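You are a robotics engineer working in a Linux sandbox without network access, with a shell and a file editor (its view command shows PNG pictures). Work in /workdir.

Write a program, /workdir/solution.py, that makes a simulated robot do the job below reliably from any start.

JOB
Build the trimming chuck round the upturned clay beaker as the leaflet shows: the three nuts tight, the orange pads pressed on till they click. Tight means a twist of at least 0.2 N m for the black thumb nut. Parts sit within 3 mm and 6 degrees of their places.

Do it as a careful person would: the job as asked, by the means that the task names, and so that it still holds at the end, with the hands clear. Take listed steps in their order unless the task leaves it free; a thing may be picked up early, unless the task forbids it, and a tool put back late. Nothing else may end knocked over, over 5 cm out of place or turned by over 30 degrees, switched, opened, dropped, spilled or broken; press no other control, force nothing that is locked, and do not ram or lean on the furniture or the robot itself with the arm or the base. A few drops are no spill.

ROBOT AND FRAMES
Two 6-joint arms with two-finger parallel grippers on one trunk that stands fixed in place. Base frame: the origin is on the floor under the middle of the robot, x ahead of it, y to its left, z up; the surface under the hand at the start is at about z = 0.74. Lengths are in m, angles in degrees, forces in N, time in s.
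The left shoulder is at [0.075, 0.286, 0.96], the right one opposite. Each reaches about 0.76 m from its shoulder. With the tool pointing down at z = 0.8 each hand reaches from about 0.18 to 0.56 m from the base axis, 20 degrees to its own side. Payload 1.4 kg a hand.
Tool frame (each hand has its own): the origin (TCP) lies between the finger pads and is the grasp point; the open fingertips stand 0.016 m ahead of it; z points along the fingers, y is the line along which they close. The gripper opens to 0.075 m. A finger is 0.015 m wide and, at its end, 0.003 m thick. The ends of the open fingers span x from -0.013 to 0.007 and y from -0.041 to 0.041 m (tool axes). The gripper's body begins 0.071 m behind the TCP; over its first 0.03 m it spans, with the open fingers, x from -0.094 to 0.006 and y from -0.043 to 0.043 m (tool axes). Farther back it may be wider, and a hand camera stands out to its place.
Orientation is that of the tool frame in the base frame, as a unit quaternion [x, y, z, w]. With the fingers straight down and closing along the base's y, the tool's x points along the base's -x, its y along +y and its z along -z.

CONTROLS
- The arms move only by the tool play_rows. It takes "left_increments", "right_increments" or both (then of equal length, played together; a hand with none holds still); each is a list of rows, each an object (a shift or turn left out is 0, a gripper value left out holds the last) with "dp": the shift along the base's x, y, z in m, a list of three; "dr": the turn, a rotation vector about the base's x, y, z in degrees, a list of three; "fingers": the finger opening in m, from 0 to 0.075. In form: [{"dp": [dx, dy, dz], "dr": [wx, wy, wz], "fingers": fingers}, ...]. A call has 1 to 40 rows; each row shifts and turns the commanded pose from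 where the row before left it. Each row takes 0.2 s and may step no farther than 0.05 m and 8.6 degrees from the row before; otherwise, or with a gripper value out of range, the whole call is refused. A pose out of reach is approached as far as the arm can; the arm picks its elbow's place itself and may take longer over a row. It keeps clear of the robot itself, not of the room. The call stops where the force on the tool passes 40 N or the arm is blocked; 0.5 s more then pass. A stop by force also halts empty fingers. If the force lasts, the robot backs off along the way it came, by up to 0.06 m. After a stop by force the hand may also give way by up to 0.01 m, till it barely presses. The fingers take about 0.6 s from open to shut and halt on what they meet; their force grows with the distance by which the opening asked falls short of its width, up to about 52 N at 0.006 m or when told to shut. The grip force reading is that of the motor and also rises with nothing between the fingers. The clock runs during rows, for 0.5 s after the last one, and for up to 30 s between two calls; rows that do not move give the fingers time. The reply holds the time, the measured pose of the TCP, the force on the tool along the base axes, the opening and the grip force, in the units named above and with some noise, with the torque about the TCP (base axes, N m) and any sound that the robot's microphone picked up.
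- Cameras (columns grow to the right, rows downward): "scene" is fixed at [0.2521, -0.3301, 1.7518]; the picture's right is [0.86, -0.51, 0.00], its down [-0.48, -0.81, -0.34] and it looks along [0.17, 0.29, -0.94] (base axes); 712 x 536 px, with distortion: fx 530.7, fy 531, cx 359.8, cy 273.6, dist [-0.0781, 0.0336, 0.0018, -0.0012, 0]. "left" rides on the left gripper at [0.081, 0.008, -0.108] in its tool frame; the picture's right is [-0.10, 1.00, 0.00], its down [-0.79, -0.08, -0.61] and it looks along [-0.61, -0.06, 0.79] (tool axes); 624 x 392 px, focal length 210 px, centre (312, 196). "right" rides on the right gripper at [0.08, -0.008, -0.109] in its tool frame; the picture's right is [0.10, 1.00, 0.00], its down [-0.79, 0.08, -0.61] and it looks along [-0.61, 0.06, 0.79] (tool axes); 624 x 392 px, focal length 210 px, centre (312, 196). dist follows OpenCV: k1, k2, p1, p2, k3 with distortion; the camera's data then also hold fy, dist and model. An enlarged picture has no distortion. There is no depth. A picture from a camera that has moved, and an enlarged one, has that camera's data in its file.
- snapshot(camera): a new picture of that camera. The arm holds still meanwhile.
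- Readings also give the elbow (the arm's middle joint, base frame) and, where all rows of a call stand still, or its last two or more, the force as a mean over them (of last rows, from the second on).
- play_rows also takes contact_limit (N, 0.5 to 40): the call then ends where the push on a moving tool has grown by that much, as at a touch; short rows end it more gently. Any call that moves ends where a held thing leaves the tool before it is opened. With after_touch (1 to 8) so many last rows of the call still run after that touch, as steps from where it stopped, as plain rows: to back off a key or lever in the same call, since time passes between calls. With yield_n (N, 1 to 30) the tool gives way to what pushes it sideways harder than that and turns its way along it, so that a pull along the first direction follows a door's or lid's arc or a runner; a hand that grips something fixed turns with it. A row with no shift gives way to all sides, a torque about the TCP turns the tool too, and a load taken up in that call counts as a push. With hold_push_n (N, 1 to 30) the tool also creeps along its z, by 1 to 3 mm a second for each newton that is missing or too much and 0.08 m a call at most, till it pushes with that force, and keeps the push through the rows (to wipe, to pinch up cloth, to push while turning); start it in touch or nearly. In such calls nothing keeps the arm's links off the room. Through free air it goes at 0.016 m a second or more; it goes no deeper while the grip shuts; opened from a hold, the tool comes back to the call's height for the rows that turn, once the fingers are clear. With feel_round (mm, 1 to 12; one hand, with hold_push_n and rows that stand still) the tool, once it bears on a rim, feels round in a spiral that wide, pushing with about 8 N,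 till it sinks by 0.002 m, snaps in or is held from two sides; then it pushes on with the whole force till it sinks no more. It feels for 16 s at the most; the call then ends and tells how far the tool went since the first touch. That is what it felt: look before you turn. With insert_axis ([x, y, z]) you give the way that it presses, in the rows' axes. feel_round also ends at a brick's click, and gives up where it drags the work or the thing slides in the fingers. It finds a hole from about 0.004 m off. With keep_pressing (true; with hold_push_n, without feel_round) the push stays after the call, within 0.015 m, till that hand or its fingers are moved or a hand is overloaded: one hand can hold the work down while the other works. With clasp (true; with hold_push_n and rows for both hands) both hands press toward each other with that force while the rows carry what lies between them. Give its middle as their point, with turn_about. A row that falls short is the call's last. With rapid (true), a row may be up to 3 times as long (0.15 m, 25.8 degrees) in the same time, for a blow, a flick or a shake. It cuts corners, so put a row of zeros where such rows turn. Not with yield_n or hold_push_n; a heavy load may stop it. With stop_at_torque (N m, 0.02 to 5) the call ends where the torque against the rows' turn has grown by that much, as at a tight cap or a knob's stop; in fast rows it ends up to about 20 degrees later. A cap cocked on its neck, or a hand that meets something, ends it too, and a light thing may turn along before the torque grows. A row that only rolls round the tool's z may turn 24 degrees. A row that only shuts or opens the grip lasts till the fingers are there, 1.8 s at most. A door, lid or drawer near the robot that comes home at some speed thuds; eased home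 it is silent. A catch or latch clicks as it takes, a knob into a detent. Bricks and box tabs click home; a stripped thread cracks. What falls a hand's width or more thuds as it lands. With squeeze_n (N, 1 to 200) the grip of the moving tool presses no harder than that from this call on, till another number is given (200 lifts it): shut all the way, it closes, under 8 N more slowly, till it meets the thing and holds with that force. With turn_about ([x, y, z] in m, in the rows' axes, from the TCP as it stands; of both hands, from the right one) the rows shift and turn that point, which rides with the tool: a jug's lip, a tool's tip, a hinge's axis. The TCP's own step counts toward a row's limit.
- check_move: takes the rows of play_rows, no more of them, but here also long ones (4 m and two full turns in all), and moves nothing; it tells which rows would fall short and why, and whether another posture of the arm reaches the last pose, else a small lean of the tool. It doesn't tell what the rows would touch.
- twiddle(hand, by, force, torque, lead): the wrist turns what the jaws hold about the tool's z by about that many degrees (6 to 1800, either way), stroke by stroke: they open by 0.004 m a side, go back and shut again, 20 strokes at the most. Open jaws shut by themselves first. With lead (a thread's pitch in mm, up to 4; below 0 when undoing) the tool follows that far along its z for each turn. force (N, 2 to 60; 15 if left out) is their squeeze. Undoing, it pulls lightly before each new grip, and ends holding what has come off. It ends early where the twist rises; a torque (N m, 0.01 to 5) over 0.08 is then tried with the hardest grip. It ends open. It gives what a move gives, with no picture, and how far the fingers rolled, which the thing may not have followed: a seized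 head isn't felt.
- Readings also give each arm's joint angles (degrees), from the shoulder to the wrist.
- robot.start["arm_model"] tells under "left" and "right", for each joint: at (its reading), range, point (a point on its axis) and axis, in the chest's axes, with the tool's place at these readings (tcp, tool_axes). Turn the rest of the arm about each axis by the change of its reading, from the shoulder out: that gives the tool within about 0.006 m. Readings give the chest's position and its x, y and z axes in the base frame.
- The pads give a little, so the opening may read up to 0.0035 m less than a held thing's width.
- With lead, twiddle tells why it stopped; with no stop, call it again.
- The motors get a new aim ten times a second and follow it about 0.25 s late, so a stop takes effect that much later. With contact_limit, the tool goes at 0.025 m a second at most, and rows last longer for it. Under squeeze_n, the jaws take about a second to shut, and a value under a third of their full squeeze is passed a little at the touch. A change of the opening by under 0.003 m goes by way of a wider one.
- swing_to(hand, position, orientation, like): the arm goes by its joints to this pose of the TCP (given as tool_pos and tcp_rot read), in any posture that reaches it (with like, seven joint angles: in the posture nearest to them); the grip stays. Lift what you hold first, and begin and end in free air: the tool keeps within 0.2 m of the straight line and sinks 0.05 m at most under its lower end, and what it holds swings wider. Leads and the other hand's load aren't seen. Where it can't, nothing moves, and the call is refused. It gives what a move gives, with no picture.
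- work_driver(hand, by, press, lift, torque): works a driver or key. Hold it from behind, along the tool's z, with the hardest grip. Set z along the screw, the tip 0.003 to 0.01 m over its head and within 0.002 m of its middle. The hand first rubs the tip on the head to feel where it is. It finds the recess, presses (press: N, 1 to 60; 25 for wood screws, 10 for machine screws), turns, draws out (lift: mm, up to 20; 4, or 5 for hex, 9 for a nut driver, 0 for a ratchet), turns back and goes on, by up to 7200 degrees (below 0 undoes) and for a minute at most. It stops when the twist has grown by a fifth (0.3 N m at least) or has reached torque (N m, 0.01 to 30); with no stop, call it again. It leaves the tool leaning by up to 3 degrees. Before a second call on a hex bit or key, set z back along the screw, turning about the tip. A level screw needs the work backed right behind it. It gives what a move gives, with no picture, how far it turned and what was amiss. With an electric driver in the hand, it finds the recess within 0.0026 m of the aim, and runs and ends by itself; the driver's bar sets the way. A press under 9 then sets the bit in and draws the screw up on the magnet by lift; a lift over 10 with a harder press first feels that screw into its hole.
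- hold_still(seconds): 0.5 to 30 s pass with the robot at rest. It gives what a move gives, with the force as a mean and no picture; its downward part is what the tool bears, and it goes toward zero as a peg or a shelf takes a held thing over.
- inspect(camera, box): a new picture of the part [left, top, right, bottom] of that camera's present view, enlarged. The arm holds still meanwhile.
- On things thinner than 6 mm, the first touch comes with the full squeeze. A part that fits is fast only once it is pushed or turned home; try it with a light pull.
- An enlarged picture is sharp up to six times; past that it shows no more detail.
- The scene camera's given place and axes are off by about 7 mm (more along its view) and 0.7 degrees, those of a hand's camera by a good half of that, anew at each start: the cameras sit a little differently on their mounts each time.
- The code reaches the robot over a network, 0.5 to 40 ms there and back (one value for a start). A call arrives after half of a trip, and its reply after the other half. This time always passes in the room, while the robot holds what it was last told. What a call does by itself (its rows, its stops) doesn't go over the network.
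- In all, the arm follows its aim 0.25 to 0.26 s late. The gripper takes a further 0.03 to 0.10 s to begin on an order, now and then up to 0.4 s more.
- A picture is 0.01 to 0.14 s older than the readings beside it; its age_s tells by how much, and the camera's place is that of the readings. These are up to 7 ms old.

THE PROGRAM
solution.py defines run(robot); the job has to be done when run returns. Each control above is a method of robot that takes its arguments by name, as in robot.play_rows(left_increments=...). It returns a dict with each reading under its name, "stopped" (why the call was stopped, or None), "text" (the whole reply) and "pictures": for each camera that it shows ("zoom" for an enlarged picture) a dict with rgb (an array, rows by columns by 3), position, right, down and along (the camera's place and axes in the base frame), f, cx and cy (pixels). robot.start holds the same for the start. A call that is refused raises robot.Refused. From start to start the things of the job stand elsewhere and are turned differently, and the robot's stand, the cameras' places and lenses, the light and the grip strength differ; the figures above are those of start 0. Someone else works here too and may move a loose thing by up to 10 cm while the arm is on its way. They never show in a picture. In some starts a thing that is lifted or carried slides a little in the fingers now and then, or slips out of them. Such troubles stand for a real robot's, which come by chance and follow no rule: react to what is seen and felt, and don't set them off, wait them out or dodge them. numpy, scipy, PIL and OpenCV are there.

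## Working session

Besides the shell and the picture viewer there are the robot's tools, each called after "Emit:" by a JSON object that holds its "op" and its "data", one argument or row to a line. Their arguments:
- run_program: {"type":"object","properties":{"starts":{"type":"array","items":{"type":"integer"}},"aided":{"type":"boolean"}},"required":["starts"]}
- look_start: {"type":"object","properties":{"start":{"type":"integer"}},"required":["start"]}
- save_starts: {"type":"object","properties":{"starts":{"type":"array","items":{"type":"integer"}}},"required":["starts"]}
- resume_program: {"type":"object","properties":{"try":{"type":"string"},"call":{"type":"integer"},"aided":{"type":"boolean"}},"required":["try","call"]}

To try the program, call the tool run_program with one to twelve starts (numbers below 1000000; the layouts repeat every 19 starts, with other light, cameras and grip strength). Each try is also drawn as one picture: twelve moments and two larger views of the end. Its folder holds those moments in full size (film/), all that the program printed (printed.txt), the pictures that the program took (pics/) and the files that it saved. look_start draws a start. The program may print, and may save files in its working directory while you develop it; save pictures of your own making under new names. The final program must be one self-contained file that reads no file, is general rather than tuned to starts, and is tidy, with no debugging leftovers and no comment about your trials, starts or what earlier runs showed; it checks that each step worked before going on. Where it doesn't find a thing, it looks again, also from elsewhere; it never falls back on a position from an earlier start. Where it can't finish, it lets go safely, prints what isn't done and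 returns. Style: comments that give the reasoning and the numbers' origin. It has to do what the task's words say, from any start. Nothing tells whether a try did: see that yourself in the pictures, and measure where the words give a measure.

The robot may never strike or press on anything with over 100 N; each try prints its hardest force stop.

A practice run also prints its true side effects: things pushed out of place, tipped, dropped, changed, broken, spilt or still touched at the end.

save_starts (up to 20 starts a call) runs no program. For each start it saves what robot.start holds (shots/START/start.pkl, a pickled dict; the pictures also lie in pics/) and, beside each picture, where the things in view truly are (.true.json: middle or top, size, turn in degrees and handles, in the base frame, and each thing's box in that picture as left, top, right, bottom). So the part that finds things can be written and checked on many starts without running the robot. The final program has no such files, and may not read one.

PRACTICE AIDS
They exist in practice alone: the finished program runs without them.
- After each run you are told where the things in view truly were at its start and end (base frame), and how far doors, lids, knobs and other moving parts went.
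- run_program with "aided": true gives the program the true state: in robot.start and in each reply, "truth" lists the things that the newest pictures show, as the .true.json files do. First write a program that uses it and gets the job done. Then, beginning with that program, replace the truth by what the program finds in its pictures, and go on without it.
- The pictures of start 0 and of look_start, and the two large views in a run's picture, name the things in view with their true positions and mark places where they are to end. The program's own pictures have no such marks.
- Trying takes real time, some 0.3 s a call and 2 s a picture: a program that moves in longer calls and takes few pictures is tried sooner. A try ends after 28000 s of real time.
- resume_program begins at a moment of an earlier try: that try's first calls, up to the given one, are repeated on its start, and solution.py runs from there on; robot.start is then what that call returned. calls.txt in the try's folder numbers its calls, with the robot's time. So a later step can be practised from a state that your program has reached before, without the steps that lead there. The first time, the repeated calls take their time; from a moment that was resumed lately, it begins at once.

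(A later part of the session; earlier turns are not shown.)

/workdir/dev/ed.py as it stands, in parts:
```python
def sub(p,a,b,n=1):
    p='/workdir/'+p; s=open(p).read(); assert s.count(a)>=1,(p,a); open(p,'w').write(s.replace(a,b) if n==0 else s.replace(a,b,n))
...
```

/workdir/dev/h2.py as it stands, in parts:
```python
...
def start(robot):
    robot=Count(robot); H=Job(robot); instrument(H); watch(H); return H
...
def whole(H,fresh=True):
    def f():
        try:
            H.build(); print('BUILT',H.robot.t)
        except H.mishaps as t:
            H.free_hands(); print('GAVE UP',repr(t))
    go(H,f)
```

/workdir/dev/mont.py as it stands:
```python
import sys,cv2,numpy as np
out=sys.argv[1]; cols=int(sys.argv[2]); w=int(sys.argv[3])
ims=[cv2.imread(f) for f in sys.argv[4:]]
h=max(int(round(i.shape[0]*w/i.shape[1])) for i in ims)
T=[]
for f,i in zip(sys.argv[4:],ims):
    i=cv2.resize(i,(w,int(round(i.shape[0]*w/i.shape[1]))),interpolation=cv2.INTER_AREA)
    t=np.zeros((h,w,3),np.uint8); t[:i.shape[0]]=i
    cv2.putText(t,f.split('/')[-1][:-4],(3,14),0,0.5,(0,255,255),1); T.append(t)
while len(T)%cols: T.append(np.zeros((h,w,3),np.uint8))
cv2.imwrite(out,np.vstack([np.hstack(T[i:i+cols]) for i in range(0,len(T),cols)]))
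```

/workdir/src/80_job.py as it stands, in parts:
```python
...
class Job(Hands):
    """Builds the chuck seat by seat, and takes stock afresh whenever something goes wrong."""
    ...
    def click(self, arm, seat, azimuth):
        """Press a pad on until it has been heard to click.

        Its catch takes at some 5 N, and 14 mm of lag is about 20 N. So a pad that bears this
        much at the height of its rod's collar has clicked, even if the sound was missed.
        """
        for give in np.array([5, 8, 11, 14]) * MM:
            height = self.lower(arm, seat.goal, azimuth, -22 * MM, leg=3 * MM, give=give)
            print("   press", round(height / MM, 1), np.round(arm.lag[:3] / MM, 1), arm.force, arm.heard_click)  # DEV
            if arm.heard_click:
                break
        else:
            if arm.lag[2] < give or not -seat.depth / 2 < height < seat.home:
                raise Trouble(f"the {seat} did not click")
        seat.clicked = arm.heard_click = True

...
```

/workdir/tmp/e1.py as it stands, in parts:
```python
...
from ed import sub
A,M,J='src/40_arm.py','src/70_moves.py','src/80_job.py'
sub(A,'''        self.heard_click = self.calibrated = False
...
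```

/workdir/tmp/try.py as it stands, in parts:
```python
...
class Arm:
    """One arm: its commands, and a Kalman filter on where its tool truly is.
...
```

```bash
cd /workdir; python - <<'E'
import sys; sys.path.insert(0,'dev')
from ed import sub
sub('src/80_job.py','''        Its catch takes at some 5 N, and 14 mm of lag is about 20 N. So a pad that bears this
''','''        Its catch takes at some 5 N, and 14 mm of lag is 10 to 20 N. So a pad that bears this
''')
E
python dev/build.py tmp/try.py; cat > dev/stub_deaf.py <<'E'
import sys; sys.path.insert(0,'/workdir/dev')
from h2 import *
def run(robot):
    Job.tighten=lambda s,seat: None
    deaf=[False]
    play,insert=Arm.play,Job.insert
    def p(self,*a,**k):
        r=play(self,*a,**k)
        if deaf[0] and self.heard_click:
            print('   (deaf) snap'); self.heard_click=False
        return r
    def i(self,arm,seat,azimuth):
        deaf[0]=seat.kind=='pad' and seat.slot==1
        try: return insert(self,arm,seat,azimuth)
        finally: deaf[0]=False
    Arm.play,Job.insert=p,i
    whole(start(robot))
E
cp dev/stub_deaf.py solution.py; cat dev/h2.py | head -40
```

```text
tmp/try.py 2794 lines
undefined []
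"""dev runner: real Job with logging"""
from h import *
import h, traceback
h.KEEP=False
def start(robot):
    robot=Count(robot); H=Job(robot); instrument(H); watch(H); return H
def watch(H):
    import lib
    find=Overview.find
    if not hasattr(Overview,'_w'):
        Overview._w=1
        def f(s,kind,*a,**k):
            n=len(s.eyes.things); find(s,kind,*a,**k)
            if s.log: print(f'  find[{s.name}]',kind,[(float(q),*map(float,p),*['lying']*int(l),*['no']*(not ok)) for q,p,l,ok in s.log[:4]])
        Overview.find=f
        sv=Hands.survey
        def g(s):
            sv(s); n=s.robot.n
            rel=s.relief().layers[0].reshape(Relief.CELLS)
            cv2.imwrite(f'M{n:04d}.png',cv2.applyColorMap(((rel-TABLE)/0.2*255).clip(0,255).astype(np.uint8),cv2.COLORMAP_JET)[130:620,130:830][::-1,::-1])
            print('MISSING',{k:n-sum(t.kind==k for t in s.things) for k,n in KIT.items() if sum(t.kind==k for t in s.things)<n},'cal',[show6(gap(a.mount,a.given_mount))[:3] for a in s.arms])
        Hands.survey=g
        ns=Job.next_seat
        def nx(s):
            seat=ns(s); print('=====',seat,'call',s.robot.n,'t',s.robot.t)
            if seat: save(s,f's_{tag()}_{s.robot.n}')
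            return seat
        Job.next_seat=nx
def tag(): return os.path.basename(os.getcwd())

def go(H,fn):
    """run fn, keeping the chatter in log.txt and printing only its tail"""
    import io,contextlib
    with open('log.txt','w',buffering=1) as f, contextlib.redirect_stdout(f):
        try: fn()
        except BaseException: traceback.print_exc(file=f)
    L=open('log.txt').read().split('\n')
    print('\n'.join(l[:170] for l in L if l.startswith('!!')))
    print('\n'.join(l[:170] for l in L[-3:]))
```

Emit:
{"op": "run_program", "data": {
  "starts": [310,315,321,329,323,324,325,326]
}}

```text
start 310: the program ran to its end; ended at 1700 s after 1434 calls; force stops 0; side effects: none; picture: runs/058_start310/film.png
truly, at the start (base frame, m): chuck plate middle [0.583, -0.164, 0.77], turned 4.0 degrees; centre pin middle [0.541, -0.351, 0.763], turned -8.0 degrees; centring cone middle [0.407, -0.184, 0.752], turned 14.0 degrees; leather-hard beaker middle [0.398, -0.418, 0.792], turned 105.0 degrees; trimming spinner middle [0.504, -0.586, 0.749], turned -58.0 degrees; chuck slider middle [0.352, 0.117, 0.751], turned 89.0 degrees; chuck rod middle [0.304, -0.243, 0.781], turned -104.0 degrees; chuck slider middle [0.572, 0.113, 0.751], turned 116.0 degrees; chuck rod middle [0.294, -0.285, 0.781], turned -104.0 degrees; chuck slider middle [0.285, -0.067, 0.751], turned -4.0 degrees; chuck rod middle [0.284, -0.328, 0.781], turned -104.0 degrees; black thumb nut middle [0.329, 0.038, 0.747], turned -129.0 degrees; chuck pad middle [0.644, 0.021, 0.749], turned 1.0 degrees; black thumb nut middle [0.4, -0.093, 0.747], turned -85.0 degrees; chuck pad middle [0.677, 0.168, 0.749], turned 174.0 degrees; black thumb nut middle [0.556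, 0.031, 0.747], turned -27.0 degrees
truly, at the end (base frame, m): chuck plate middle [0.583, -0.164, 0.77], turned 4.0 degrees; centre pin middle [0.583, -0.163, 0.785], turned 13.0 degrees; centring cone middle [0.584, -0.163, 0.788], turned 44.0 degrees; leather-hard beaker middle [0.584, -0.163, 0.828], turned 140.0 degrees; trimming spinner middle [0.584, -0.164, 0.89], turned -8.0 degrees; chuck slider middle [0.649, -0.196, 0.787], turned -27.0 degrees; chuck rod middle [0.629, -0.186, 0.816], turned -94.0 degrees; chuck slider middle [0.578, -0.092, 0.787], turned 95.0 degrees; chuck rod middle [0.542, -0.191, 0.816], turned -117.0 degrees; chuck slider middle [0.523, -0.204, 0.787], turned -146.0 degrees; chuck rod middle [0.58, -0.114, 0.816], turned -38.0 degrees; black thumb nut middle [0.577, -0.072, 0.801], turned -149.0 degrees; chuck pad middle [0.542, -0.191, 0.848], turned -33.0 degrees; black thumb nut middle [0.665, -0.204, 0.801], turned -104.0 degrees; chuck pad middle [0.58, -0.114, 0.848], turned 102.0 degrees; black thumb nut middle [0.506, -0.215, 0.801], turned -51.0 degrees
!! lost right 0.633 0.735 [-13.4 -13.1   7.5]
!! lost left 0.794 0.909 [ 4.4 18.9  0.3]
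!! lost right 0.843 0.889 [-5.6 -1.3  0.8]
!! slider 1: the slider 1 will not go in
!! slider 1: the slider 1 will not go in
!! slip pad 0.54 0.9584569732937686
!! pad 1: the pad has shifted in the fingers
   seated spinner 0.746177370030581 [ 1.9 -0.5] 0.0
BUILT 1679.0

start 315: the program ran to its end; ended at 1049 s after 904 calls; force stops 0; side effects: none; picture: runs/058_start315/film.png
truly, at the start (base frame, m): chuck plate middle [0.529, -0.159, 0.77], turned -93.0 degrees; centre pin middle [0.391, -0.333, 0.763], turned -113.0 degrees; centring cone middle [0.325, -0.485, 0.752], turned -57.0 degrees; leather-hard beaker middle [0.585, -0.535, 0.792], turned -40.0 degrees; trimming spinner middle [0.301, -0.268, 0.749], turned -81.0 degrees; chuck slider middle [0.307, -0.128, 0.751], turned -133.0 degrees; chuck rod middle [0.455, -0.384, 0.781], turned -99.0 degrees; chuck slider middle [0.51, 0.097, 0.751], turned 101.0 degrees; chuck rod middle [0.447, -0.428, 0.781], turned -99.0 degrees; chuck slider middle [0.298, 0.047, 0.751], turned 157.0 degrees; chuck rod middle [0.44, -0.471, 0.781], turned -99.0 degrees; black thumb nut middle [0.308, -0.046, 0.747], turned 174.0 degrees; chuck pad middle [0.54, 0.171, 0.749], turned 88.0 degrees; black thumb nut middle [0.475, 0.007, 0.747], turned 40.0 degrees; chuck pad middle [0.606, 0.1, 0.749], turned -87.0 degrees; black thumb nut middle [0.377, 0.015, 0.747], turned 153.0 degrees
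truly, at the end (base frame, m): chuck plate middle [0.529, -0.159, 0.77], turned -93.0 degrees; leather-hard beaker middle [0.53, -0.159, 0.828], turned 0.0 degrees; trimming spinner middle [0.529, -0.159, 0.89], turned -106.0 degrees; chuck slider middle [0.489, -0.221, 0.787], turned -124.0 degrees; chuck slider middle [0.603, -0.163, 0.787], turned -3.0 degrees; chuck rod middle [0.507, -0.116, 0.816], turned -60.0 degrees; chuck slider middle [0.497, -0.095, 0.787], turned 116.0 degrees; chuck rod middle [0.503, -0.202, 0.816], turned -27.0 degrees; black thumb nut middle [0.488, -0.077, 0.801], turned 155.0 degrees; chuck pad middle [0.58, -0.163, 0.848], turned 13.0 degrees; black thumb nut middle [0.479, -0.236, 0.801], turned -1.0 degrees; chuck pad middle [0.507, -0.116, 0.848], turned -123.0 degrees; black thumb nut middle [0.621, -0.165, 0.801], turned 123.0 degrees; chuck pad middle [0.503, -0.202, 0.848], turned 53.0 degrees; rod block middle [0.451, -0.406, 0.752], turned -99.0 degrees; witness cone middle [0.482, 0.315, 0.764], turned -82.0 degrees
!! lost right 0.656 0.819 [-25.8 -11.5  -3.3]
   seated spinner 0.7700831024930748 [2. 1.] 1.1
BUILT 1028.6

start 321: the program ran to its end; ended at 1534 s after 1080 calls; force stops 3, the hardest at 42 N; side effects: none; picture: runs/058_start321/film.png
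truly, at the start (base frame, m): chuck plate middle [0.624, -0.154, 0.77], turned 90.0 degrees; centre pin middle [0.423, -0.143, 0.763], turned -115.0 degrees; centring cone middle [0.482, -0.49, 0.752], turned 44.0 degrees; leather-hard beaker middle [0.306, -0.252, 0.792], turned 59.0 degrees; trimming spinner middle [0.699, -0.332, 0.749], turned -21.0 degrees; chuck slider middle [0.371, 0.202, 0.751], turned 143.0 degrees; chuck rod middle [0.475, -0.263, 0.781], turned -89.0 degrees; chuck slider middle [0.691, 0.018, 0.751], turned -73.0 degrees; chuck rod middle [0.475, -0.307, 0.781], turned -89.0 degrees; chuck slider middle [0.42, 0.01, 0.751], turned -90.0 degrees; chuck rod middle [0.476, -0.351, 0.781], turned -89.0 degrees; black thumb nut middle [0.586, 0.179, 0.747], turned 152.0 degrees; chuck pad middle [0.619, 0.099, 0.749], turned 59.0 degrees; black thumb nut middle [0.271, 0.013, 0.747], turned -12.0 degrees; chuck pad middle [0.616, 0.011, 0.749], turned -150.0 degrees; black thumb nut middle [0.541, 0.075, 0.747], turned -44.0 degrees
truly, at the end (base frame, m): chuck plate middle [0.624, -0.153, 0.77], turned 90.0 degrees; centre pin middle [0.625, -0.153, 0.785], turned -115.0 degrees; centring cone middle [0.625, -0.153, 0.788], turned 63.0 degrees; leather-hard beaker middle [0.626, -0.153, 0.828], turned 17.0 degrees; trimming spinner middle [0.625, -0.153, 0.89], turned 4.0 degrees; chuck slider middle [0.661, -0.09, 0.787], turned 61.0 degrees; chuck rod middle [0.65, -0.11, 0.816], turned -106.0 degrees; chuck slider middle [0.552, -0.153, 0.787], turned 179.0 degrees; chuck rod middle [0.649, -0.196, 0.816], turned -54.0 degrees; chuck slider middle [0.66, -0.216, 0.787], turned -61.0 degrees; chuck rod middle [0.574, -0.153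, 0.816], turned -79.0 degrees; black thumb nut middle [0.532, -0.153, 0.801], turned 87.0 degrees; chuck pad middle [0.649, -0.196, 0.848], turned 86.0 degrees; black thumb nut middle [0.67, -0.233, 0.801], turned -97.0 degrees; chuck pad middle [0.574, -0.153, 0.848], turned -156.0 degrees; black thumb nut middle [0.67, -0.074, 0.801], turned -69.0 degrees
!! lost left 0.742 0.836 [ 1.2 15.7  1.9]
!! lost right 0.688 0.859 [-10.5  -2.   -2.6]
!! note stopped in row 3 (right hand): the force on the tool passed its limit at 40 N (the readings are from after the stop); the commanded pose is now the measured one
!! pad 1: the right arm was stopped on its way
!! note stopped in row 4 (right hand): the force on the tool passed its limit at 40 N (the readings are from after the stop); the commanded pose is now the measured one
!! lost right 0.653 0.822 [0.7 0.9 2.4]
!! slip pad 0.18 0.6227678571428571
!! pad 2: the pad is not to be seen in the fingers
!! slip pad 0.19 0.908284023668639
!! note stopped in row 2 (right hand): the force on the tool passed its limit at 42 N (the readings are from after the stop); the commanded pose is now the measured one
!! spinner: the spinner does not sit right
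   seated spinner 0.8913043478260869 [0.7 0.1] 1.3
BUILT 1511.7

start 329: the program ran to its end; ended at 2664 s after 1885 calls; force stops 0; side effects: none; picture: runs/058_start329/film.png
truly, at the start (base frame, m): chuck plate middle [0.583, -0.164, 0.77], turned 4.0 degrees; centre pin middle [0.541, -0.351, 0.763], turned -8.0 degrees; centring cone middle [0.407, -0.184, 0.752], turned 14.0 degrees; leather-hard beaker middle [0.398, -0.418, 0.792], turned 105.0 degrees; trimming spinner middle [0.504, -0.586, 0.749], turned -58.0 degrees; chuck slider middle [0.352, 0.117, 0.751], turned 89.0 degrees; chuck rod middle [0.304, -0.243, 0.781], turned -104.0 degrees; chuck slider middle [0.572, 0.113, 0.751], turned 116.0 degrees; chuck rod middle [0.294, -0.285, 0.781], turned -104.0 degrees; chuck slider middle [0.285, -0.067, 0.751], turned -4.0 degrees; chuck rod middle [0.284, -0.328, 0.781], turned -104.0 degrees; black thumb nut middle [0.329, 0.038, 0.747], turned -129.0 degrees; chuck pad middle [0.644, 0.021, 0.749], turned 1.0 degrees; black thumb nut middle [0.4, -0.093, 0.747], turned -85.0 degrees; chuck pad middle [0.677, 0.168, 0.749], turned 174.0 degrees; black thumb nut middle [0.556, 0.031, 0.747], turned -27.0 degrees
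truly, at the end (base frame, m): chuck plate middle [0.583, -0.164, 0.77], turned 4.0 degrees; centre pin middle [0.583, -0.164, 0.785], turned 12.0 degrees; centring cone middle [0.584, -0.164, 0.788], turned 45.0 degrees; leather-hard beaker middle [0.585, -0.164, 0.828], turned 135.0 degrees; trimming spinner middle [0.504, -0.586, 0.749], turned -58.0 degrees; chuck slider middle [0.649, -0.196, 0.787], turned -27.0 degrees; chuck rod middle [0.629, -0.186, 0.816], turned -99.0 degrees; chuck slider middle [0.579, -0.092, 0.787], turned 95.0 degrees; chuck rod middle [0.581, -0.115, 0.816], turned -147.0 degrees; chuck slider middle [0.522, -0.204, 0.787], turned -146.0 degrees; chuck rod middle [0.542, -0.191, 0.816], turned -129.0 degrees; black thumb nut middle [0.577, -0.072, 0.801], turned -160.0 degrees; chuck pad middle [0.497, 0.275, 0.759], turned -92.0 degrees; black thumb nut middle [0.665, -0.205, 0.801], turned -110.0 degrees; chuck pad middle [0.581, -0.115, 0.848], turned 104.0 degrees; black thumb nut middle [0.506, -0.215, 0.801], turned -100.0 degrees
!! lost left 0.917 0.938 [-0.3  6.6 -6. ]
!! slider 1: the slider 1 will not go in
!! lost left 0.846 0.87 [-1.7  2.5 -0.2]
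!! nut 2: the nut is not where it should be
!! lost right 0.857 0.88 [1.5 2.  0.2]
!! pad 1: the pad was not between the fingers
!! clearing the way: the pad is where no hand can take it
!! clearing the way: the pad is where no hand can take it
!! clearing the way: the pad is where no hand can take it
!! pad 2: the pad is where no hand can take it
!! slip pad 0.44 0.4475703324808184
!! slip pad 0.24 0.3503787878787879
!! pad 2: the pad is not to be seen in the fingers
!! pad 2: the pad is where no hand can take it
!! pad 2: the pad is where no hand can take it
!! pad 2: the pad is where no hand can take it
!! pad 2: the pad is where no hand can take it
!! pad 2: the pad is where no hand can take it
GAVE UP Trouble('pad 2: the pad is where no hand can take it')

start 323: the program ran to its end; ended at 1139 s after 829 calls; force stops 0; side effects: none; picture: runs/058_start323/film.png
truly, at the start (base frame, m): chuck plate middle [0.513, -0.115, 0.77], turned -90.0 degrees; centre pin middle [0.598, -0.263, 0.763], turned 0.0 degrees; centring cone middle [0.519, -0.387, 0.752], turned 78.0 degrees; leather-hard beaker middle [0.29, -0.29, 0.792], turned 79.0 degrees; trimming spinner middle [0.656, -0.302, 0.749], turned 128.0 degrees; chuck slider middle [0.682, -0.15, 0.751], turned -37.0 degrees; chuck rod middle [0.421, -0.349, 0.781], turned -86.0 degrees; chuck slider middle [0.544, 0.112, 0.751], turned -133.0 degrees; chuck rod middle [0.424, -0.393, 0.781], turned -86.0 degrees; chuck slider middle [0.379, 0.211, 0.751], turned 5.0 degrees; chuck rod middle [0.427, -0.437, 0.781], turned -86.0 degrees; black thumb nut middle [0.467, 0.051, 0.747], turned 68.0 degrees; chuck pad middle [0.562, 0.186, 0.749], turned -111.0 degrees; black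 thumb nut middle [0.645, 0.127, 0.747], turned -64.0 degrees; chuck pad middle [0.276, -0.056, 0.749], turned -100.0 degrees; black thumb nut middle [0.367, -0.05, 0.747], turned 24.0 degrees
truly, at the end (base frame, m): chuck plate middle [0.513, -0.115, 0.77], turned -90.0 degrees; centre pin middle [0.513, -0.116, 0.785], turned 20.0 degrees; leather-hard beaker middle [0.515, -0.116, 0.828], turned 64.0 degrees; trimming spinner middle [0.514, -0.115, 0.89], turned 153.0 degrees; chuck slider middle [0.477, -0.178, 0.787], turned -119.0 degrees; chuck rod middle [0.564, -0.115, 0.816], turned -81.0 degrees; chuck slider middle [0.477, -0.053, 0.787], turned 120.0 degrees; chuck rod middle [0.489, -0.072, 0.816], turned -43.0 degrees; chuck slider middle [0.587, -0.115, 0.787], turned 0.0 degrees; chuck rod middle [0.489, -0.157, 0.816], turned -4.0 degrees; black thumb nut middle [0.605, -0.115, 0.801], turned 48.0 degrees; chuck pad middle [0.489, -0.072, 0.848], turned -157.0 degrees; black thumb nut middle [0.467, -0.195, 0.801], turned -113.0 degrees; chuck pad middle [0.564, -0.115, 0.848], turned -161.0 degrees; black thumb nut middle [0.467, -0.036, 0.801], turned 14.0 degrees; chuck pad middle [0.488, -0.157, 0.848], turned -32.0 degrees
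!! lost left 0.845 0.872 [0.5 2.6 1.7]
!! pad 3: the pad is not where it should be
   seated spinner 0.9171270718232044 [0.4 0.7] 0.2
BUILT 1116.7

start 324: the program ran to its end; ended at 1228 s after 982 calls; force stops 0; side effects: none; picture: runs/058_start324/film.png
truly, at the start (base frame, m): chuck plate middle [0.57, -0.101, 0.77], turned -89.0 degrees; centre pin middle [0.546, -0.289, 0.763], turned -7.0 degrees; centring cone middle [0.388, -0.296, 0.752], turned -158.0 degrees; leather-hard beaker middle [0.458, -0.53, 0.792], turned 28.0 degrees; trimming spinner middle [0.738, -0.334, 0.749], turned -63.0 degrees; chuck slider middle [0.356, 0.002, 0.751], turned 71.0 degrees; chuck rod middle [0.475, -0.318, 0.781], turned -90.0 degrees; chuck slider middle [0.643, 0.157, 0.751], turned 60.0 degrees; chuck rod middle [0.475, -0.362, 0.781], turned -90.0 degrees; chuck slider middle [0.48, 0.23, 0.751], turned 116.0 degrees; chuck rod middle [0.475, -0.406, 0.781], turned -90.0 degrees; black thumb nut middle [0.685, 0.058, 0.747], turned 74.0 degrees; chuck pad middle [0.726, -0.21, 0.749], turned 154.0 degrees; black thumb nut middle [0.392, -0.083, 0.747], turned 104.0 degrees; chuck pad middle [0.315, 0.157, 0.749], turned -107.0 degrees; black thumb nut middle [0.449, 0.12, 0.747], turned -84.0 degrees
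truly, at the end (base frame, m): chuck plate middle [0.57, -0.101, 0.77], turned -90.0 degrees; centre pin middle [0.57, -0.101, 0.785], turned 8.0 degrees; leather-hard beaker middle [0.572, -0.102, 0.828], turned 78.0 degrees; trimming spinner middle [0.571, -0.101, 0.89], turned -38.0 degrees; chuck slider middle [0.644, -0.1, 0.787], turned -1.0 degrees; chuck rod middle [0.621, -0.1, 0.816], turned 0.0 degrees; chuck slider middle [0.535, -0.164, 0.787], turned -119.0 degrees; chuck rod middle [0.545, -0.059, 0.816], turned -54.0 degrees; chuck slider middle [0.534, -0.039, 0.787], turned 121.0 degrees; chuck rod middle [0.546, -0.144, 0.816], turned -30.0 degrees; black thumb nut middle [0.525, -0.181, 0.801], turned 20.0 degrees; chuck pad middle [0.546, -0.144, 0.848], turned -166.0 degrees; black thumb nut middle [0.524, -0.022, 0.801], turned 95.0 degrees; chuck pad middle [0.621, -0.1, 0.848], turned -163.0 degrees; black thumb nut middle [0.662, -0.1, 0.801], turned -125.0 degrees; chuck pad middle [0.545, -0.059, 0.848], turned 130.0 degrees
!! lost right 0.905 0.946 [ 0.3 12.3 -3.8]
!! slider 2: the slider is not where it should be
   seated spinner 0.9680851063829787 [0.5 0.6] 0.2
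BUILT 1203.3

start 325: the program ran to its end; ended at 1412 s after 1300 calls; force stops 0; side effects: none; picture: runs/058_start325/film.png
truly, at the start (base frame, m): chuck plate middle [0.576, -0.122, 0.77], turned -85.0 degrees; centre pin middle [0.457, -0.279, 0.763], turned -141.0 degrees; centring cone middle [0.392, -0.129, 0.752], turned -123.0 degrees; leather-hard beaker middle [0.527, -0.447, 0.792], turned 33.0 degrees; trimming spinner middle [0.546, -0.361, 0.749], turned 91.0 degrees; chuck slider middle [0.392, 0.047, 0.751], turned -25.0 degrees; chuck rod middle [0.358, -0.302, 0.781], turned -82.0 degrees; chuck slider middle [0.713, 0.231, 0.751], turned -21.0 degrees; chuck rod middle [0.364, -0.346, 0.781], turned -82.0 degrees; chuck slider middle [0.402, 0.13, 0.751], turned -2.0 degrees; chuck rod middle [0.37, -0.389, 0.781], turned -82.0 degrees; black thumb nut middle [0.304, -0.12, 0.747], turned 151.0 degrees; chuck pad middle [0.427, 0.191, 0.749], turned 105.0 degrees; black thumb nut middle [0.298, 0.232, 0.747], turned -95.0 degrees; chuck pad middle [0.544, 0.235, 0.749], turned -104.0 degrees; black thumb nut middle [0.28, -0.006, 0.747], turned 100.0 degrees
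truly, at the end (base frame, m): chuck plate middle [0.576, -0.122, 0.77], turned -85.0 degrees; centring cone middle [0.577, -0.123, 0.788], turned -89.0 degrees; leather-hard beaker middle [0.577, -0.123, 0.828], turned 68.0 degrees; trimming spinner middle [0.577, -0.122, 0.89], turned 116.0 degrees; chuck slider middle [0.534, -0.062, 0.787], turned 125.0 degrees; chuck rod middle [0.548, -0.081, 0.816], turned -48.0 degrees; chuck slider middle [0.545, -0.188, 0.787], turned -114.0 degrees; chuck rod middle [0.555, -0.167, 0.816], turned -13.0 degrees; chuck slider middle [0.649, -0.116, 0.787], turned 4.0 degrees; black thumb nut middle [0.537, -0.205, 0.801], turned 126.0 degrees; chuck pad middle [0.548, -0.081, 0.848], turned 69.0 degrees; black thumb nut middle [0.668, -0.114, 0.801], turned -146.0 degrees; chuck pad middle [0.555, -0.167, 0.848], turned -73.0 degrees; black thumb nut middle [0.524, -0.047, 0.801], turned 75.0 degrees; chuck pad middle [0.627, -0.117, 0.848], turned 139.0 degrees; rod block middle [0.361, -0.324, 0.752], turned -82.0 degrees
!! slider 3: the slider 3 will not go in
   seated spinner 0.8821656050955414 [0.4 0.7] 0.3
BUILT 1388.4

start 326: the program ran to its end; ended at 1248 s after 1006 calls; force stops 0; side effects: none; picture: runs/058_start326/film.png
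truly, at the start (base frame, m): chuck plate middle [0.571, -0.107, 0.77], turned -87.0 degrees; centre pin middle [0.4, -0.164, 0.763], turned 34.0 degrees; centring cone middle [0.653, -0.34, 0.752], turned 137.0 degrees; leather-hard beaker middle [0.278, -0.363, 0.792], turned -147.0 degrees; trimming spinner middle [0.621, -0.439, 0.749], turned -170.0 degrees; chuck slider middle [0.267, -0.04, 0.751], turned -79.0 degrees; chuck rod middle [0.491, -0.311, 0.781], turned -68.0 degrees; chuck slider middle [0.664, 0.107, 0.751], turned -89.0 degrees; chuck rod middle [0.508, -0.352, 0.781], turned -68.0 degrees; chuck slider middle [0.289, 0.064, 0.751], turned 145.0 degrees; chuck rod middle [0.524, -0.392, 0.781], turned -68.0 degrees; black thumb nut middle [0.384, -0.249, 0.747], turned 132.0 degrees; chuck pad middle [0.526, 0.181, 0.749], turned 13.0 degrees; black thumb nut middle [0.322, -0.021, 0.747], turned -109.0 degrees; chuck pad middle [0.385, -0.089, 0.749], turned -79.0 degrees; black thumb nut middle [0.607, 0.08, 0.747], turned 75.0 degrees
truly, at the end (base frame, m): chuck plate middle [0.571, -0.107, 0.77], turned -87.0 degrees; centre pin middle [0.571, -0.107, 0.785], turned 31.0 degrees; centring cone middle [0.572, -0.108, 0.788], turned -133.0 degrees; leather-hard beaker middle [0.572, -0.108, 0.828], turned -52.0 degrees; trimming spinner middle [0.573, -0.108, 0.89], turned -134.0 degrees; chuck slider middle [0.532, -0.046, 0.787], turned 124.0 degrees; chuck rod middle [0.622, -0.104, 0.816], turned 14.0 degrees; chuck slider middle [0.538, -0.171, 0.787], turned -116.0 degrees; chuck rod middle [0.545, -0.065, 0.816], turned -29.0 degrees; chuck slider middle [0.645, -0.103, 0.787], turned 2.0 degrees; chuck rod middle [0.548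, -0.15, 0.816], turned -3.0 degrees; black thumb nut middle [0.663, -0.103, 0.801], turned 137.0 degrees; chuck pad middle [0.545, -0.065, 0.848], turned -27.0 degrees; black thumb nut middle [0.521, -0.03, 0.801], turned -124.0 degrees; chuck pad middle [0.622, -0.104, 0.848], turned -108.0 degrees; black thumb nut middle [0.529, -0.189, 0.801], turned 24.0 degrees
!! slider 2: the slider is not where it should be
   seated spinner 0.8695652173913043 [0.9 0.7] 0.3
BUILT 1225.2
```

```bash
cd /workdir; cp tmp/try.py solution.py; cp tmp/try.py tmp/solution_v4.py; grep -n "pad 1: the pad was not" -B22 -A45 runs/058_start329/log.txt | cut -c1-190
```

```text
450-[1014] look {'pad': 0.97} rd[ 0.1  -0.    0.15 -0.06 -0.   -0.03] padd[-0.36  0.03 -0.02  0.02 -0.    3.18]
451-[1017] look {'pad': 0.95} rd[0. 0. 0. 0. 0. 0.] padd[ 0.11 -0.34 22.97  0.04  0.05  0.03]
452-!! lost right 0.857 0.88 [1.5 2.  0.2]
453-[1022] look {'plate': 0.82} ld[0.2  1.59 1.08 0.19 0.09 0.21] rd[1.55 2.01 0.18 0.22 0.51 1.69]
454-[1024] look {'pad': 0.91} ld[ 0.03  0.15  0.17  0.    0.04 -0.03] rd[-0.5  -0.3   0.19 -0.01 -0.02 -0.42] padd[ 145.16 -231.45  104.38   -0.45    0.77  -62.06]
455-[1027] look {'pad': 0.82} ld[ 0.11  0.07  0.03 -0.01  0.02 -0.03] rd[ 0.17 -0.94 -0.09 -0.18 -0.04 -0.  ] padd[ -0.63  -3.34 -13.7   -0.61  -0.62  -1.49]
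456-   at [ 2.  14.7] 0.5 lag [-0.2 -0.5 -1. ]
457-[1030] look {'pad': 0.81} ld[ 0.07 -0.03  0.06 -0.01  0.01 -0.01] rd[ 0.02 -0.52 -0.06 -0.01 -0.02 -0.03] padd[ 0.32  0.38  0.7   0.17 -0.15 -0.1 ]
458-   at [ 1.6 15.4] 0.3 lag [-0.  -0.7 -0.4]
459-[1033] look {'pad': 0.81} ld[ 0.04 -0.    0.03  0.    0.01 -0.01] rd[-0.04 -0.31  0.14  0.1  -0.   -0.07] padd[ 0.53  1.02  1.15  0.26 -0.19 -0.09]
460-   at [ 0.8 16.6] 0.2 lag [ 0.4 -0.3  0.4]
461-   lowered 0.4 [-0.5  0.8  3.9]
462-   press -0.4 [ 0.2 -0.7  6.1] [-0.5  0.5  7.3] True
463-[1047] look {'pad': 0.78} ld[-0.07 -0.05  0.09  0.01  0.03 -0.05] rd[-0.11  1.44 -0.52  0.14  0.1  -0.07] padd[ 0.27 -0.44  1.22  0.34  0.23  0.  ]
464-   seated pad 3 0.7785234899328859 [0.6 1.2] 0.4
465-===== pad 1 call 1047 t 1215.7
466-SAVED s_058_start329_1047 at call 1047
467-[1048] look {'spinner': 0.92} spinnerd[0. 0. 0. 0. 0. 0.]
468-plan pad 6.32 left 54 -25 -60  (6.5, 7) [0.65 0.05 0.74] [ 0.58 -0.09  0.84]
469-[1050] look {'pad': 0.87} ld[ 0.77 -1.19 -0.39 -0.47 -0.11  0.15] padd[-1.53 -0.99  0.16  0.03  0.04  0.06]
470-[1052] look {'pad': 0.93} ld[ 0.22 -0.15 -0.36 -0.1  -0.1  -0.04] padd[-0.66  0.16  0.03  0.02  0.02  4.53]
471-[1054] look {'pad': 0.92} ld[-0.02 -0.03  0.08 -0.05 -0.01 -0.03] padd[ 0.29  0.27 -0.01  0.01  0.    4.87]
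472:!! pad 1: the pad was not between the fingers
473-  find[scene] rack [(0.86, 0.301, -0.242)]
474-  find[scene] pad [(0.95, 0.698, 0.017), (0.92, 0.678, 0.195)]
475-  find[scene] spinner [(0.93, 0.509, -0.565)]
476-[1074] look {'plate': 0.91} ld[-0.17 -0.51  0.55 -0.03 -0.04 -0.18]
477-[1076] look {'plate': 0.93} rd[-0.49 -1.83  1.16 -0.18 -0.23 -0.97]
478-MISSING {} cal [array([-1.34,  2.5 , -2.62]), array([-2.42, -0.57,  1.38])]
479-!! clearing the way: the pad is where no hand can take it
480-  find[scene] rack [(0.87, 0.302, -0.242)]
481-  find[scene] pad [(0.91, 0.678, 0.195), (0.7, 0.698, 0.017)]
482-  find[scene] spinner [(0.92, 0.51, -0.564)]
483-[1100] look {'plate': 0.93} ld[-0.08 -0.43  0.15 -0.06 -0.01 -0.16]
484-[1102] look {'plate': 0.93} rd[-0.11 -0.37  0.35 -0.11 -0.18 -0.35]
485-MISSING {} cal [array([-1.34,  2.5 , -2.62]), array([-2.42, -0.57,  1.38])]
486-!! clearing the way: the pad is where no hand can take it
487-  find[scene] rack [(0.88, 0.302, -0.242)]
488-  find[scene] pad [(0.91, 0.678, 0.195), (0.53, 0.698, 0.017, 'no')]
489-  find[scene] spinner [(0.93, 0.51, -0.564)]
490-  find[scene] pad [(0.52, 0.698, 0.017, 'no')]
491-[1131] look {'plate': 0.92} ld[ 0.21 -0.01  0.22 -0.03 -0.04 -0.13]
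492-[1133] look {'plate': 0.93} rd[ 0.02 -0.86  0.25 -0.07 -0.12 -0.41]
493-  find[left] pad [(0.33, 0.699, 0.016, 'no')]
494-  find[left] pad [(0.33, 0.689, 0.023, 'no')]
495-  find[right] pad [(0.23, 0.703, 0.023, 'no')]
496-  find[right] pad [(0.34, 0.698, 0.019, 'no')]
497-   lead pad [0.7  0.02 0.74] [(0.95, 0, 0), (0.39, 90, 19), (0.33, 90, 19)]
498-   lead pad [ 0.31 -0.22  0.74] [(0.45, 90, 19), (0.45, 90, 19), (0.4, 90, 44), (0.36, 90, 44), (0.13, 0, 25)]
499-   lead pad [ 0.3  -0.27  0.74] [(0.48, 90, 19), (0.45, 90, 19), (0.43, 90, 44), (0.39, 90, 44), (0.11, 0, 25)]
500-   lead pad [ 0.29 -0.31  0.74] [(0.51, 90, 19), (0.48, 90, 19), (0.47, 90, 44), (0.45, 0, 0), (0.45, 90, 44), (0.16, 0, 25)]
501-[1185] look {'pad': 0.89} ld[0. 0. 0. 0. 0. 0.] padd[0. 0. 0. 0. 0. 0.]
502-[1185] look {'pad': 0.89} ld[0. 0. 0. 0. 0. 0.] padd[0. 0. 0. 0. 0. 0.]
503-[1185] look {'pad': 0.28} ld[0. 0. 0. 0. 0. 0.] padd[0. 0. 0. 0. 0. 0.]
504-[1185] look {'pad': 0.32} ld[0. 0. 0. 0. 0. 0.] padd[0. 0. 0. 0. 0. 0.]
505-[1185] look {'pad': 0.31} ld[0. 0. 0. 0. 0. 0.] padd[0. 0. 0. 0. 0. 0.]
506-[1185] look {'pad': 0.32} ld[0. 0. 0. 0. 0. 0.] padd[0. 0. 0. 0. 0. 0.]
507-[1185] look {'pad': 0.89} ld[ 1.04  1.78  0.15 -0.37  0.16 -0.3 ] padd[-0.31  0.02  0.5  -0.03  0.03 -1.75]
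508-  hunted pad False  [0.7  0.02 0.75] 0 43 0.89
509-[1187] look {'pad': 0.17} rd[0. 0. 0. 0. 0. 0.] padd[0. 0. 0. 0. 0. 0.]
510-[1187] look {'pad': 0.24} rd[0. 0. 0. 0. 0. 0.] padd[0. 0. 0. 0. 0. 0.]
511-[1187] look {'pad': 0.21} rd[0. 0. 0. 0. 0. 0.] padd[0. 0. 0. 0. 0. 0.]
512-[1187] look {'pad': 0.38} rd[0. 0. 0. 0. 0. 0.] padd[0. 0. 0. 0. 0. 0.]
513-[1187] look {'pad': 0.2} rd[0. 0. 0. 0. 0. 0.] padd[0. 0. 0. 0. 0. 0.]
514-[1187] look {'pad': 0.15} rd[0. 0. 0. 0. 0. 0.] padd[0. 0. 0. 0. 0. 0.]
515-[1187] look {'pad': 0.65} rd[0. 0. 0. 0. 0. 0.] padd[0. 0. 0. 0. 0. 0.]
516-[1187] look {'pad': 0.45} rd[0. 0. 0. 0. 0. 0.] padd[0. 0. 0. 0. 0. 0.]
517-[1187] look {'pad': 0.19} rd[0. 0. 0. 0. 0. 0.] padd[0. 0. 0. 0. 0. 0.]
```

```bash
cd /workdir; grep -n "SHALLOW_GRIPS\|^GRIPS\|LOW_GRIPS" -A8 src/30_parts.py | sed -n 1,75p; grep -n "def grip_pose" -A22 src/30_parts.py; python dev/mont.py tmp/m.png 2 640 runs/058_start329/L1052.jpg runs/058_start329/L1054.jpg; grep -h "^plan pad.*(6.5, 7)\|^plan pad.*([1-9]" runs/05[0-8]*/log.txt | wc -l; grep -B5 "pad was not between" runs/0[45]*/log.txt | grep "plan pad"
```

```text
60:GRIPS = {
61-    "slider": (21.2, 13.5, 200), "nut": (27.0, 3.5, 200), "pin": (12.0, 29.0, 200),
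62-    "cone": (59.2, 3.0, 200), "beaker": (58.0, 72.0, 40), "rod": (8.0, 60.5, 200),
63-    "pad": (38.0, 4.0, 200), "spinner": (20.0, 9.0, 200),
64-}
65-# Close by the beaker the fingers need more room, so there these parts may also be held less
66-# deeply: so many millimetres higher, and so many nearer to the fingertips.
67-PLAIN = (0, 0)
68:SHALLOW_GRIPS = {"rod": [(3, 0)], "pad": [(6.5, 0), (6.5, 4), (6.5, 7)]}
69-# A part that drops may come to rest rolled over by one of these angles (degrees). The first is
70-# how it lies on the open table, the rod on its collar; the rod may also lean on something.
71-TOPPLED = {"slider": (90, -90), "nut": (90,), "pin": (90,), "beaker": (95,), "pad": (90,),
72-           "rod": (86.3, 40, 62, 115)}
73-# To get it out of a corner, a slender part that lies may be held nearer to its foot.
74:LOW_GRIPS = {"pin": [(-12, 0), (-24, 0)], "rod": [(-30, 0), (-42, 0), (-56, 0)]}
75-# Let go of at this slant (degrees), half of what would tip it over, a stout part drops on its foot.
76-SLANTS = {"slider": 28, "nut": 28, "pad": 30, "beaker": 15}
77-WIDE_OPEN = 0.075
78-RELEASE = 4 * MM    # how far each finger stands off a part that has been let go
79-PAD_MIDDLE = np.array([-1.5, 0, 7]) * MM    # tool frame: the middle of the fingers' narrow ends
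80-FINGER_ENDS = np.array([[6.5, 0, 16], [-5, 0, 16]]) * MM
81-# A finger's sections from its tip back: tool z, far edge's x, thickness.
82-FINGER = [(16, -5, 2.6), (-13, -27, 7.7), (-46, -58, 21), (-59, -94, 25), (-73, -94, 25)]
183:def grip_pose(kind, pose, azimuth, pitch, depth=PLAIN):
184-    """The tool pose that holds an upright part, plainly with its axis through the middle of the pads."""
185-    axes = tool_axes(azimuth, pitch)
186-    position = pose[:3, 3] - axes @ PAD_MIDDLE - depth[1] * MM * rot(UP * azimuth)[:, 0]
187-    position[2] = pose[2, 3] + (GRIPS[kind][1] + depth[0]) * MM - (FINGER_ENDS @ axes[2]).min()
188-    return frame(position, axes)
189-
190-
191-def fallen_grip(kind, pose, azimuth, pitch, depth):
192-    """The same for a part that lies or leans, with the fingers in line with it.
193-
194-    They come as near to its foot as they would if it stood, and 7 mm past its axis where the
195-    table allows.
196-    """
197-    axis = pose[:3, 2]
198-    ahead = np.arctan2(axis[1], axis[0])
199-    axes = tool_axes(ahead + np.pi * (np.cos(azimuth - ahead) < 0), pitch)
200-    across = unit(UP - axis[2] * axis)
201-    ends = np.r_[FINGER_ENDS, np.array([[6.5, 0, 4], [-14, 0, 4]]) * MM] @ axes.T
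202-    position = (pose[:3, 3] + axis * ((GRIPS[kind][1] + depth[0]) * MM - (ends @ axis).min())
203-                - across * (7 * MM + (ends @ across).min()))
204-    floor = carry(pose, SHAPES[kind].points)[:, 2].min()
205-    position[2] = max(position[2], floor + 1.7 * MM - ends[:, 2].min())
32
runs/056_start310/log.txt-plan pad 6.37 left 54 -25 -60  (6.5, 7) [0.63 0.01 0.74] [ 0.56 -0.12  0.84]
runs/058_start329/log.txt-plan pad 6.32 left 54 -25 -60  (6.5, 7) [0.65 0.05 0.74] [ 0.58 -0.09  0.84]
```

View /workdir/tmp/m.png

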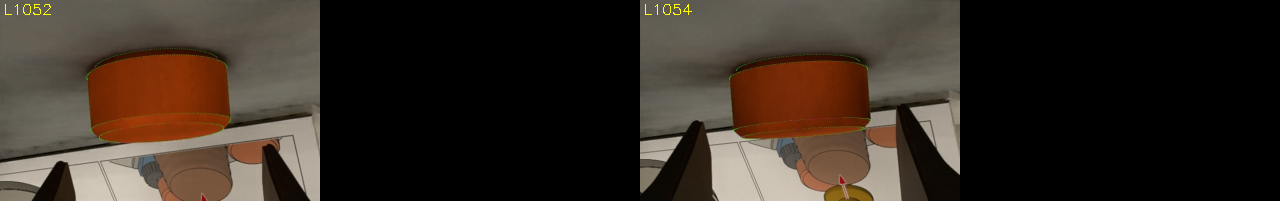

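```bash
cd /workdir; for r in 058_start329 058_start325 058_start310; do echo "== $r"; grep -v '^\[' runs/$r/log.txt | grep -B42 -m1 "will not go in" | grep "plan\|lowered\|   at" | cut -c1-90 | paste -sd'|' | sed 's/lag //g; s/  */ /g'; grep "^plan slider" runs/$r/log.txt; done; grep -n "RAIL\|SLIDER_\|STUD_" src/30_parts.py | head -20; grep -c "will not go in" runs/0[45]*/log.txt | grep -v ':0'
```

```text
== 058_start329
 at [ 1. 27.] 0.2 [ 0.5 -0.5 -0.3]| lowered -0.4 [0.2 0.1 3.1]| at [ 1.5 -0.2] 1.0 [ 0.4 -0.1 3.1]|plan slider 2.81 right 48 40 20 (0, 0) [0.59 0.12 0.74] [ 0.58 -0.09 0.78]| at [ 1.9 28.3] 0.4 [0.2 0. 0.8]| at [ 0.3 26.4] 0.2 [ 0.5 0. -0.5]| lowered 3.2 [0.1 0.3 3.7]| lowered 2.6 [0.7 0.7 5.2]| at [0.7 3.9] 1.1 [1. 0.2 5. ]| at [0.5 5. ] 0.3 [ 0.4 0.2 -0.3]| lowered 2.8 [0.2 0.3 3.9]| lowered 2.2 [0.1 0.2 5.2]| at [0.7 4. ] 0.9 [0.7 0. 5.1]| at [0.3 4.9] 0.3 [ 0.2 0.6 -0.6]| lowered 2.2 [-0.1 0.1 5.6]| at [0.9 3.9] 0.6 [ 0.1 -0.2 5.6]| at [ 1.1 26.7] 0.5 [-0. -1. -0.6]| at [ 0.9 26.2] 0.6 [ 0.2 -0.5 -0.6]| lowered 3.0 [0.4 0.7 3.9]| lowered 2.5 [0.9 0.4 5.5]| at [0.7 3.9] 1.1 [1. 0.2 5.4]| at [0.8 5.2] 0.3 [ 0.2 -0. 0. ]| lowered 3.3 [ 0.1 -0.4 4.2]| lowered 2.1 [ 0.7 -0.2 4.8]| at [1. 3.6] 1.6 [ 1.3 -0.3 4.8]| at [1. 7.5] 0.4 [ 0.4 -0.4 1. ]| lowered 3.7 [0. 0.2 3.2]| lowered 2.7 [ 0.5 -0.4 5.1]| at [0.7 4. ] 0.9 [ 0.5 -0.6 5.2]| at [ 1.3 28.3] 0.3 [ 0.5 -0.6 0.8]| at [ 1.1 28.3] 0.4 [ 0. -0.1 0.8]| at [ 0.1 26.8] 0.1 [ 0.3 -0.6 -0.1]| lowered 4.0 [0.4 0.4 4.2]| lowered 2.8 [0.8 0.6 6.2]| at [0.9 3.6] 1.8 [0.8 0.5 6.3]| at [0.8 6.5] 0.5 [0.1 0.6 0.6]| lowered 3.8 [ 0.1 -0.3 3.9]| lowered 2.7 [0.2 0.1 5. ]| at [0.8 4.1] 0.7 [ 0.4 -0.2 5.2]
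plan slider 2.32 right 33 105 -10  (0, 0) [0.35 0.12 0.74] [ 0.63 -0.16  0.78]
plan slider 2.81 right 48 40 20  (0, 0) [0.59 0.12 0.74] [ 0.58 -0.09  0.78]
plan slider 1.53 right 27 55 20  (0, 0) [0.4  0.14 0.74] [ 0.58 -0.09  0.78]
plan slider 1.76 right 15 110 -30  (0, 0) [ 0.26 -0.04  0.74] [ 0.54 -0.17  0.78]
== 058_start325
plan slider 4.35 left 54 35 -60 (0, 0) [0.68 0.23 0.74] [ 0.55 -0.17 0.78]| at [ 1.8 26.5] 0.3 [-0.1 0.3 -0.4]| at [ 0.4 27.6] 0.2 [-0.1 -0.2 0.4]| lowered 23.3 [ 0.1 -0.7 5.1]| lowered 23.6 [ 3.5 -3.7 6.3]| at [ 6.4 24.8] 1.7 [ 3.7 -4. 6.4]| at [ 1.9 25.2] 0.2 [ 0.6 -1.7 -0.2]| at [ 0.2 25.7] 0.1 [ 0.2 -0.8 -1. ]| lowered 2.6 [-0.9 -0.8 6.1]| lowered 2.1 [-0.2 -1.1 5.3]| at [0.2 3.8] 2.0 [ 0.2 -1.5 5.9]| at [1. 5.1] 0.6 [-0.1 -0.3 -0.3]| lowered 1.9 [-0.4 -0.2 5.4]| at [0.5 4.3] 0.5 [-0.2 -0.5 5.7]| at [ 1.1 26.3] 0.6 [ 0.1 0.3 -0.5]| at [ 0.7 25.8] 0.1 [ 0.5 0.2 -0.8]| lowered 23.7 [ 2. -1.9 3.9]| lowered 23.5 [ 1.8 -3. 5.9]| at [ 4.6 25. ] 1.3 [ 1.8 -3.5 5.7]| at [ 1.5 26.6] 0.3 [-0.1 -1.5 0.4]| at [ 1.2 25.9] 0.3 [ 0.2 -0.8 -0.5]| at [ 1. 25.5] 0.2 [ 0.2 -0.7 -1. ]| lowered 23.9 [ 2.2 -0.1 4.4]| lowered 22.6 [0.2 0.7 4.7]| at [ 0.1 24.3] 0.4 [0.6 0.3 5. ]| at [ 1.9 26.3] 0.2 [-0.2 0.8 0.5]| at [ 0.9 30.4] 0.4 [0.3 0.2 2.1]| lowered 24.5 [ 2.8 -1.6 5.3]| lowered 3.1 [-0.3 -0.7 5.5]| lowered 2.8 [ 0.8 -1.8 5.9]| at [0.1 3.8] 2.5 [ 0.9 -2.1 6. ]| at [ 1.5 26.4] 0.8 [-0.1 0.4 0. ]| at [ 0.9 27.1] 0.2 [ 0.4 0.2 -0. ]| lowered 23.0 [0.1 0.1 4.9]| lowered 3.2 [-0.1 -0. 4.3]| lowered 2.8 [ 1.5 -1. 5.6]| at [0.1 3.7] 2.6 [ 1.7 -1. 5.9]| at [0.1 7.9] 0.5 [ 0.4 -0.3 1. ]| lowered 4.8 [-0.3 -0.4 3.9]| lowered 3.7 [ 0.3 -0.9 4.9]| at [0.3 4.1] 1.2 [ 0.2 -1. 5.1]
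plan slider 2.0 right 36 25 30  (0, 0) [0.37 0.13 0.74] [ 0.62 -0.12  0.78]
plan slider 4.11 left 12 -85 5  (0, 0) [0.37 0.06 0.74] [0.44 0.02 0.74]
plan slider 1.73 right 24 -5 55  (0, 0) [0.44 0.02 0.74] [ 0.54 -0.08  0.78]
plan slider 4.35 left 54 35 -60  (0, 0) [0.68 0.23 0.74] [ 0.55 -0.17  0.78]
plan slider 0.63 right 15 40 30  (0, 0) [0.4  0.   0.74] [ 0.55 -0.17  0.78]
== 058_start310
plan slider 2.75 right 48 30 10 (0, 0) [0.57 0.08 0.74] [ 0.56 -0.12 0.78]| at [ 1.7 26.4] 0.3 [ 0. -0.7 -0.5]| at [ 1.1 26.6] 0.2 [-0.1 -0.2 -0.5]| at [ 0.8 26.7] 0.2 [ 0.1 -0.7 -0.3]| lowered 24.3 [3.1 2.2 3.2]| lowered 24.2 [4.3 1.9 5.1]| at [ 6. 25.3] 1.8 [4.4 1.7 5.3]| at [ 0.8 25.7] 0.2 [ 0.2 0.1 -0.4]| lowered 24.0 [3.1 1.7 4.1]| lowered 23.8 [4.5 2.5 4.8]| at [ 6.5 25. ] 1.7 [4.8 2.3 5.1]| at [ 1.7 25.2] 0.5 [ 0.6 0.4 -1.1]| at [ 1. 25.6] 0.1 [-0. -0.7 -1. ]| at [ 0.6 26. ] 0.1 [ 0.1 -0.2 -1. ]| lowered 3.2 [-0. 0.5 4.2]| lowered 2.6 [ 0.5 -0.1 5.4]| at [0.5 4.5] 0.4 [ 0.5 -0.2 5.7]| at [ 0.7 28.3] 0.4 [0.3 0.3 0.8]| lowered 4.7 [ 0.5 -0.6 4.2]| lowered 3.6 [ 0.7 -0.3 5. ]| at [1. 4.4] 0.5 [ 0.9 -0.5 4.8]| at [0.1 5.2] 0.4 [ 0.4 -0.2 -0.4]| lowered 3.3 [ 0.3 -0.4 4.3]| lowered 2.8 [ 0.4 -0.3 5.7]| at [1. 4.1] 0.5 [ 0.7 -0.3 5.6]| at [0.4 6.4] 0.8 [0.3 0.6 0.4]| lowered 3.9 [0.2 0.5 4.1]| lowered 3.1 [ 0.6 -0. 5.2]| at [0.9 4.1] 0.6 [ 1. -0.3 5. ]| at [ 1.7 28.8] 0.3 [0.8 0.1 1. ]| at [ 0.1 27.2] 0.6 [0.1 0.3 0.2]| lowered 24.1 [0.6 0.5 3. ]| lowered 23.2 [ 1.2 -1.3 5.1]| at [ 0.4 24.6] 0.3 [ 1.1 -1.2 5.4]| at [ 0.5 24.6] 0.4 [-0. 0.2 -0.8]| lowered 23.0 [0.5 0.2 4.5]| lowered 22.7 [ 0.8 -0.6 5.8]| at [ 0.7 24.5] 0.5 [ 1.2 -0.6 5.8]
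plan slider 2.38 right 33 110 -5  (0, 0) [0.34 0.08 0.74] [ 0.62 -0.19  0.78]
plan slider 2.75 right 48 30 10  (0, 0) [0.57 0.08 0.74] [ 0.56 -0.12  0.78]
plan slider 1.55 right 27 60 20  (0, 0) [0.39 0.11 0.74] [ 0.56 -0.12  0.78]
plan slider 2.23 right 27 -15 5  (0, 0) [ 0.39 -0.29  0.74] [ 0.56 -0.12  0.78]
plan slider 1.76 right 15 105 -35  (0, 0) [ 0.25 -0.07  0.74] [ 0.53 -0.2   0.78]
11:STUD_CIRCLE = 92.6 * MM
12:STUD_HEIGHT = 24 * MM
13:RAIL_HEIGHT = 4 * MM
14:SLIDER_SPAN = 42.4 * MM     # from the socket to the stud hole
15:SLIDER_BAR = 11.8 * MM
30:        shape.turned([(2.9, 0), (2.9, 23), (1.9, 24)], [2], slot @ frame((STUD_CIRCLE, 0, 0)))
45:                     .hole(3.6, 11.6, frame((SLIDER_SPAN, 0, 0))),
221:    return frame(thing.place + end * MM - axes @ [54 * MM, 0, SLIDER_BAR], axes)
runs/056_start310/log.txt:2
runs/058_start310/log.txt:2
runs/058_start325/log.txt:1
runs/058_start329/log.txt:1
```

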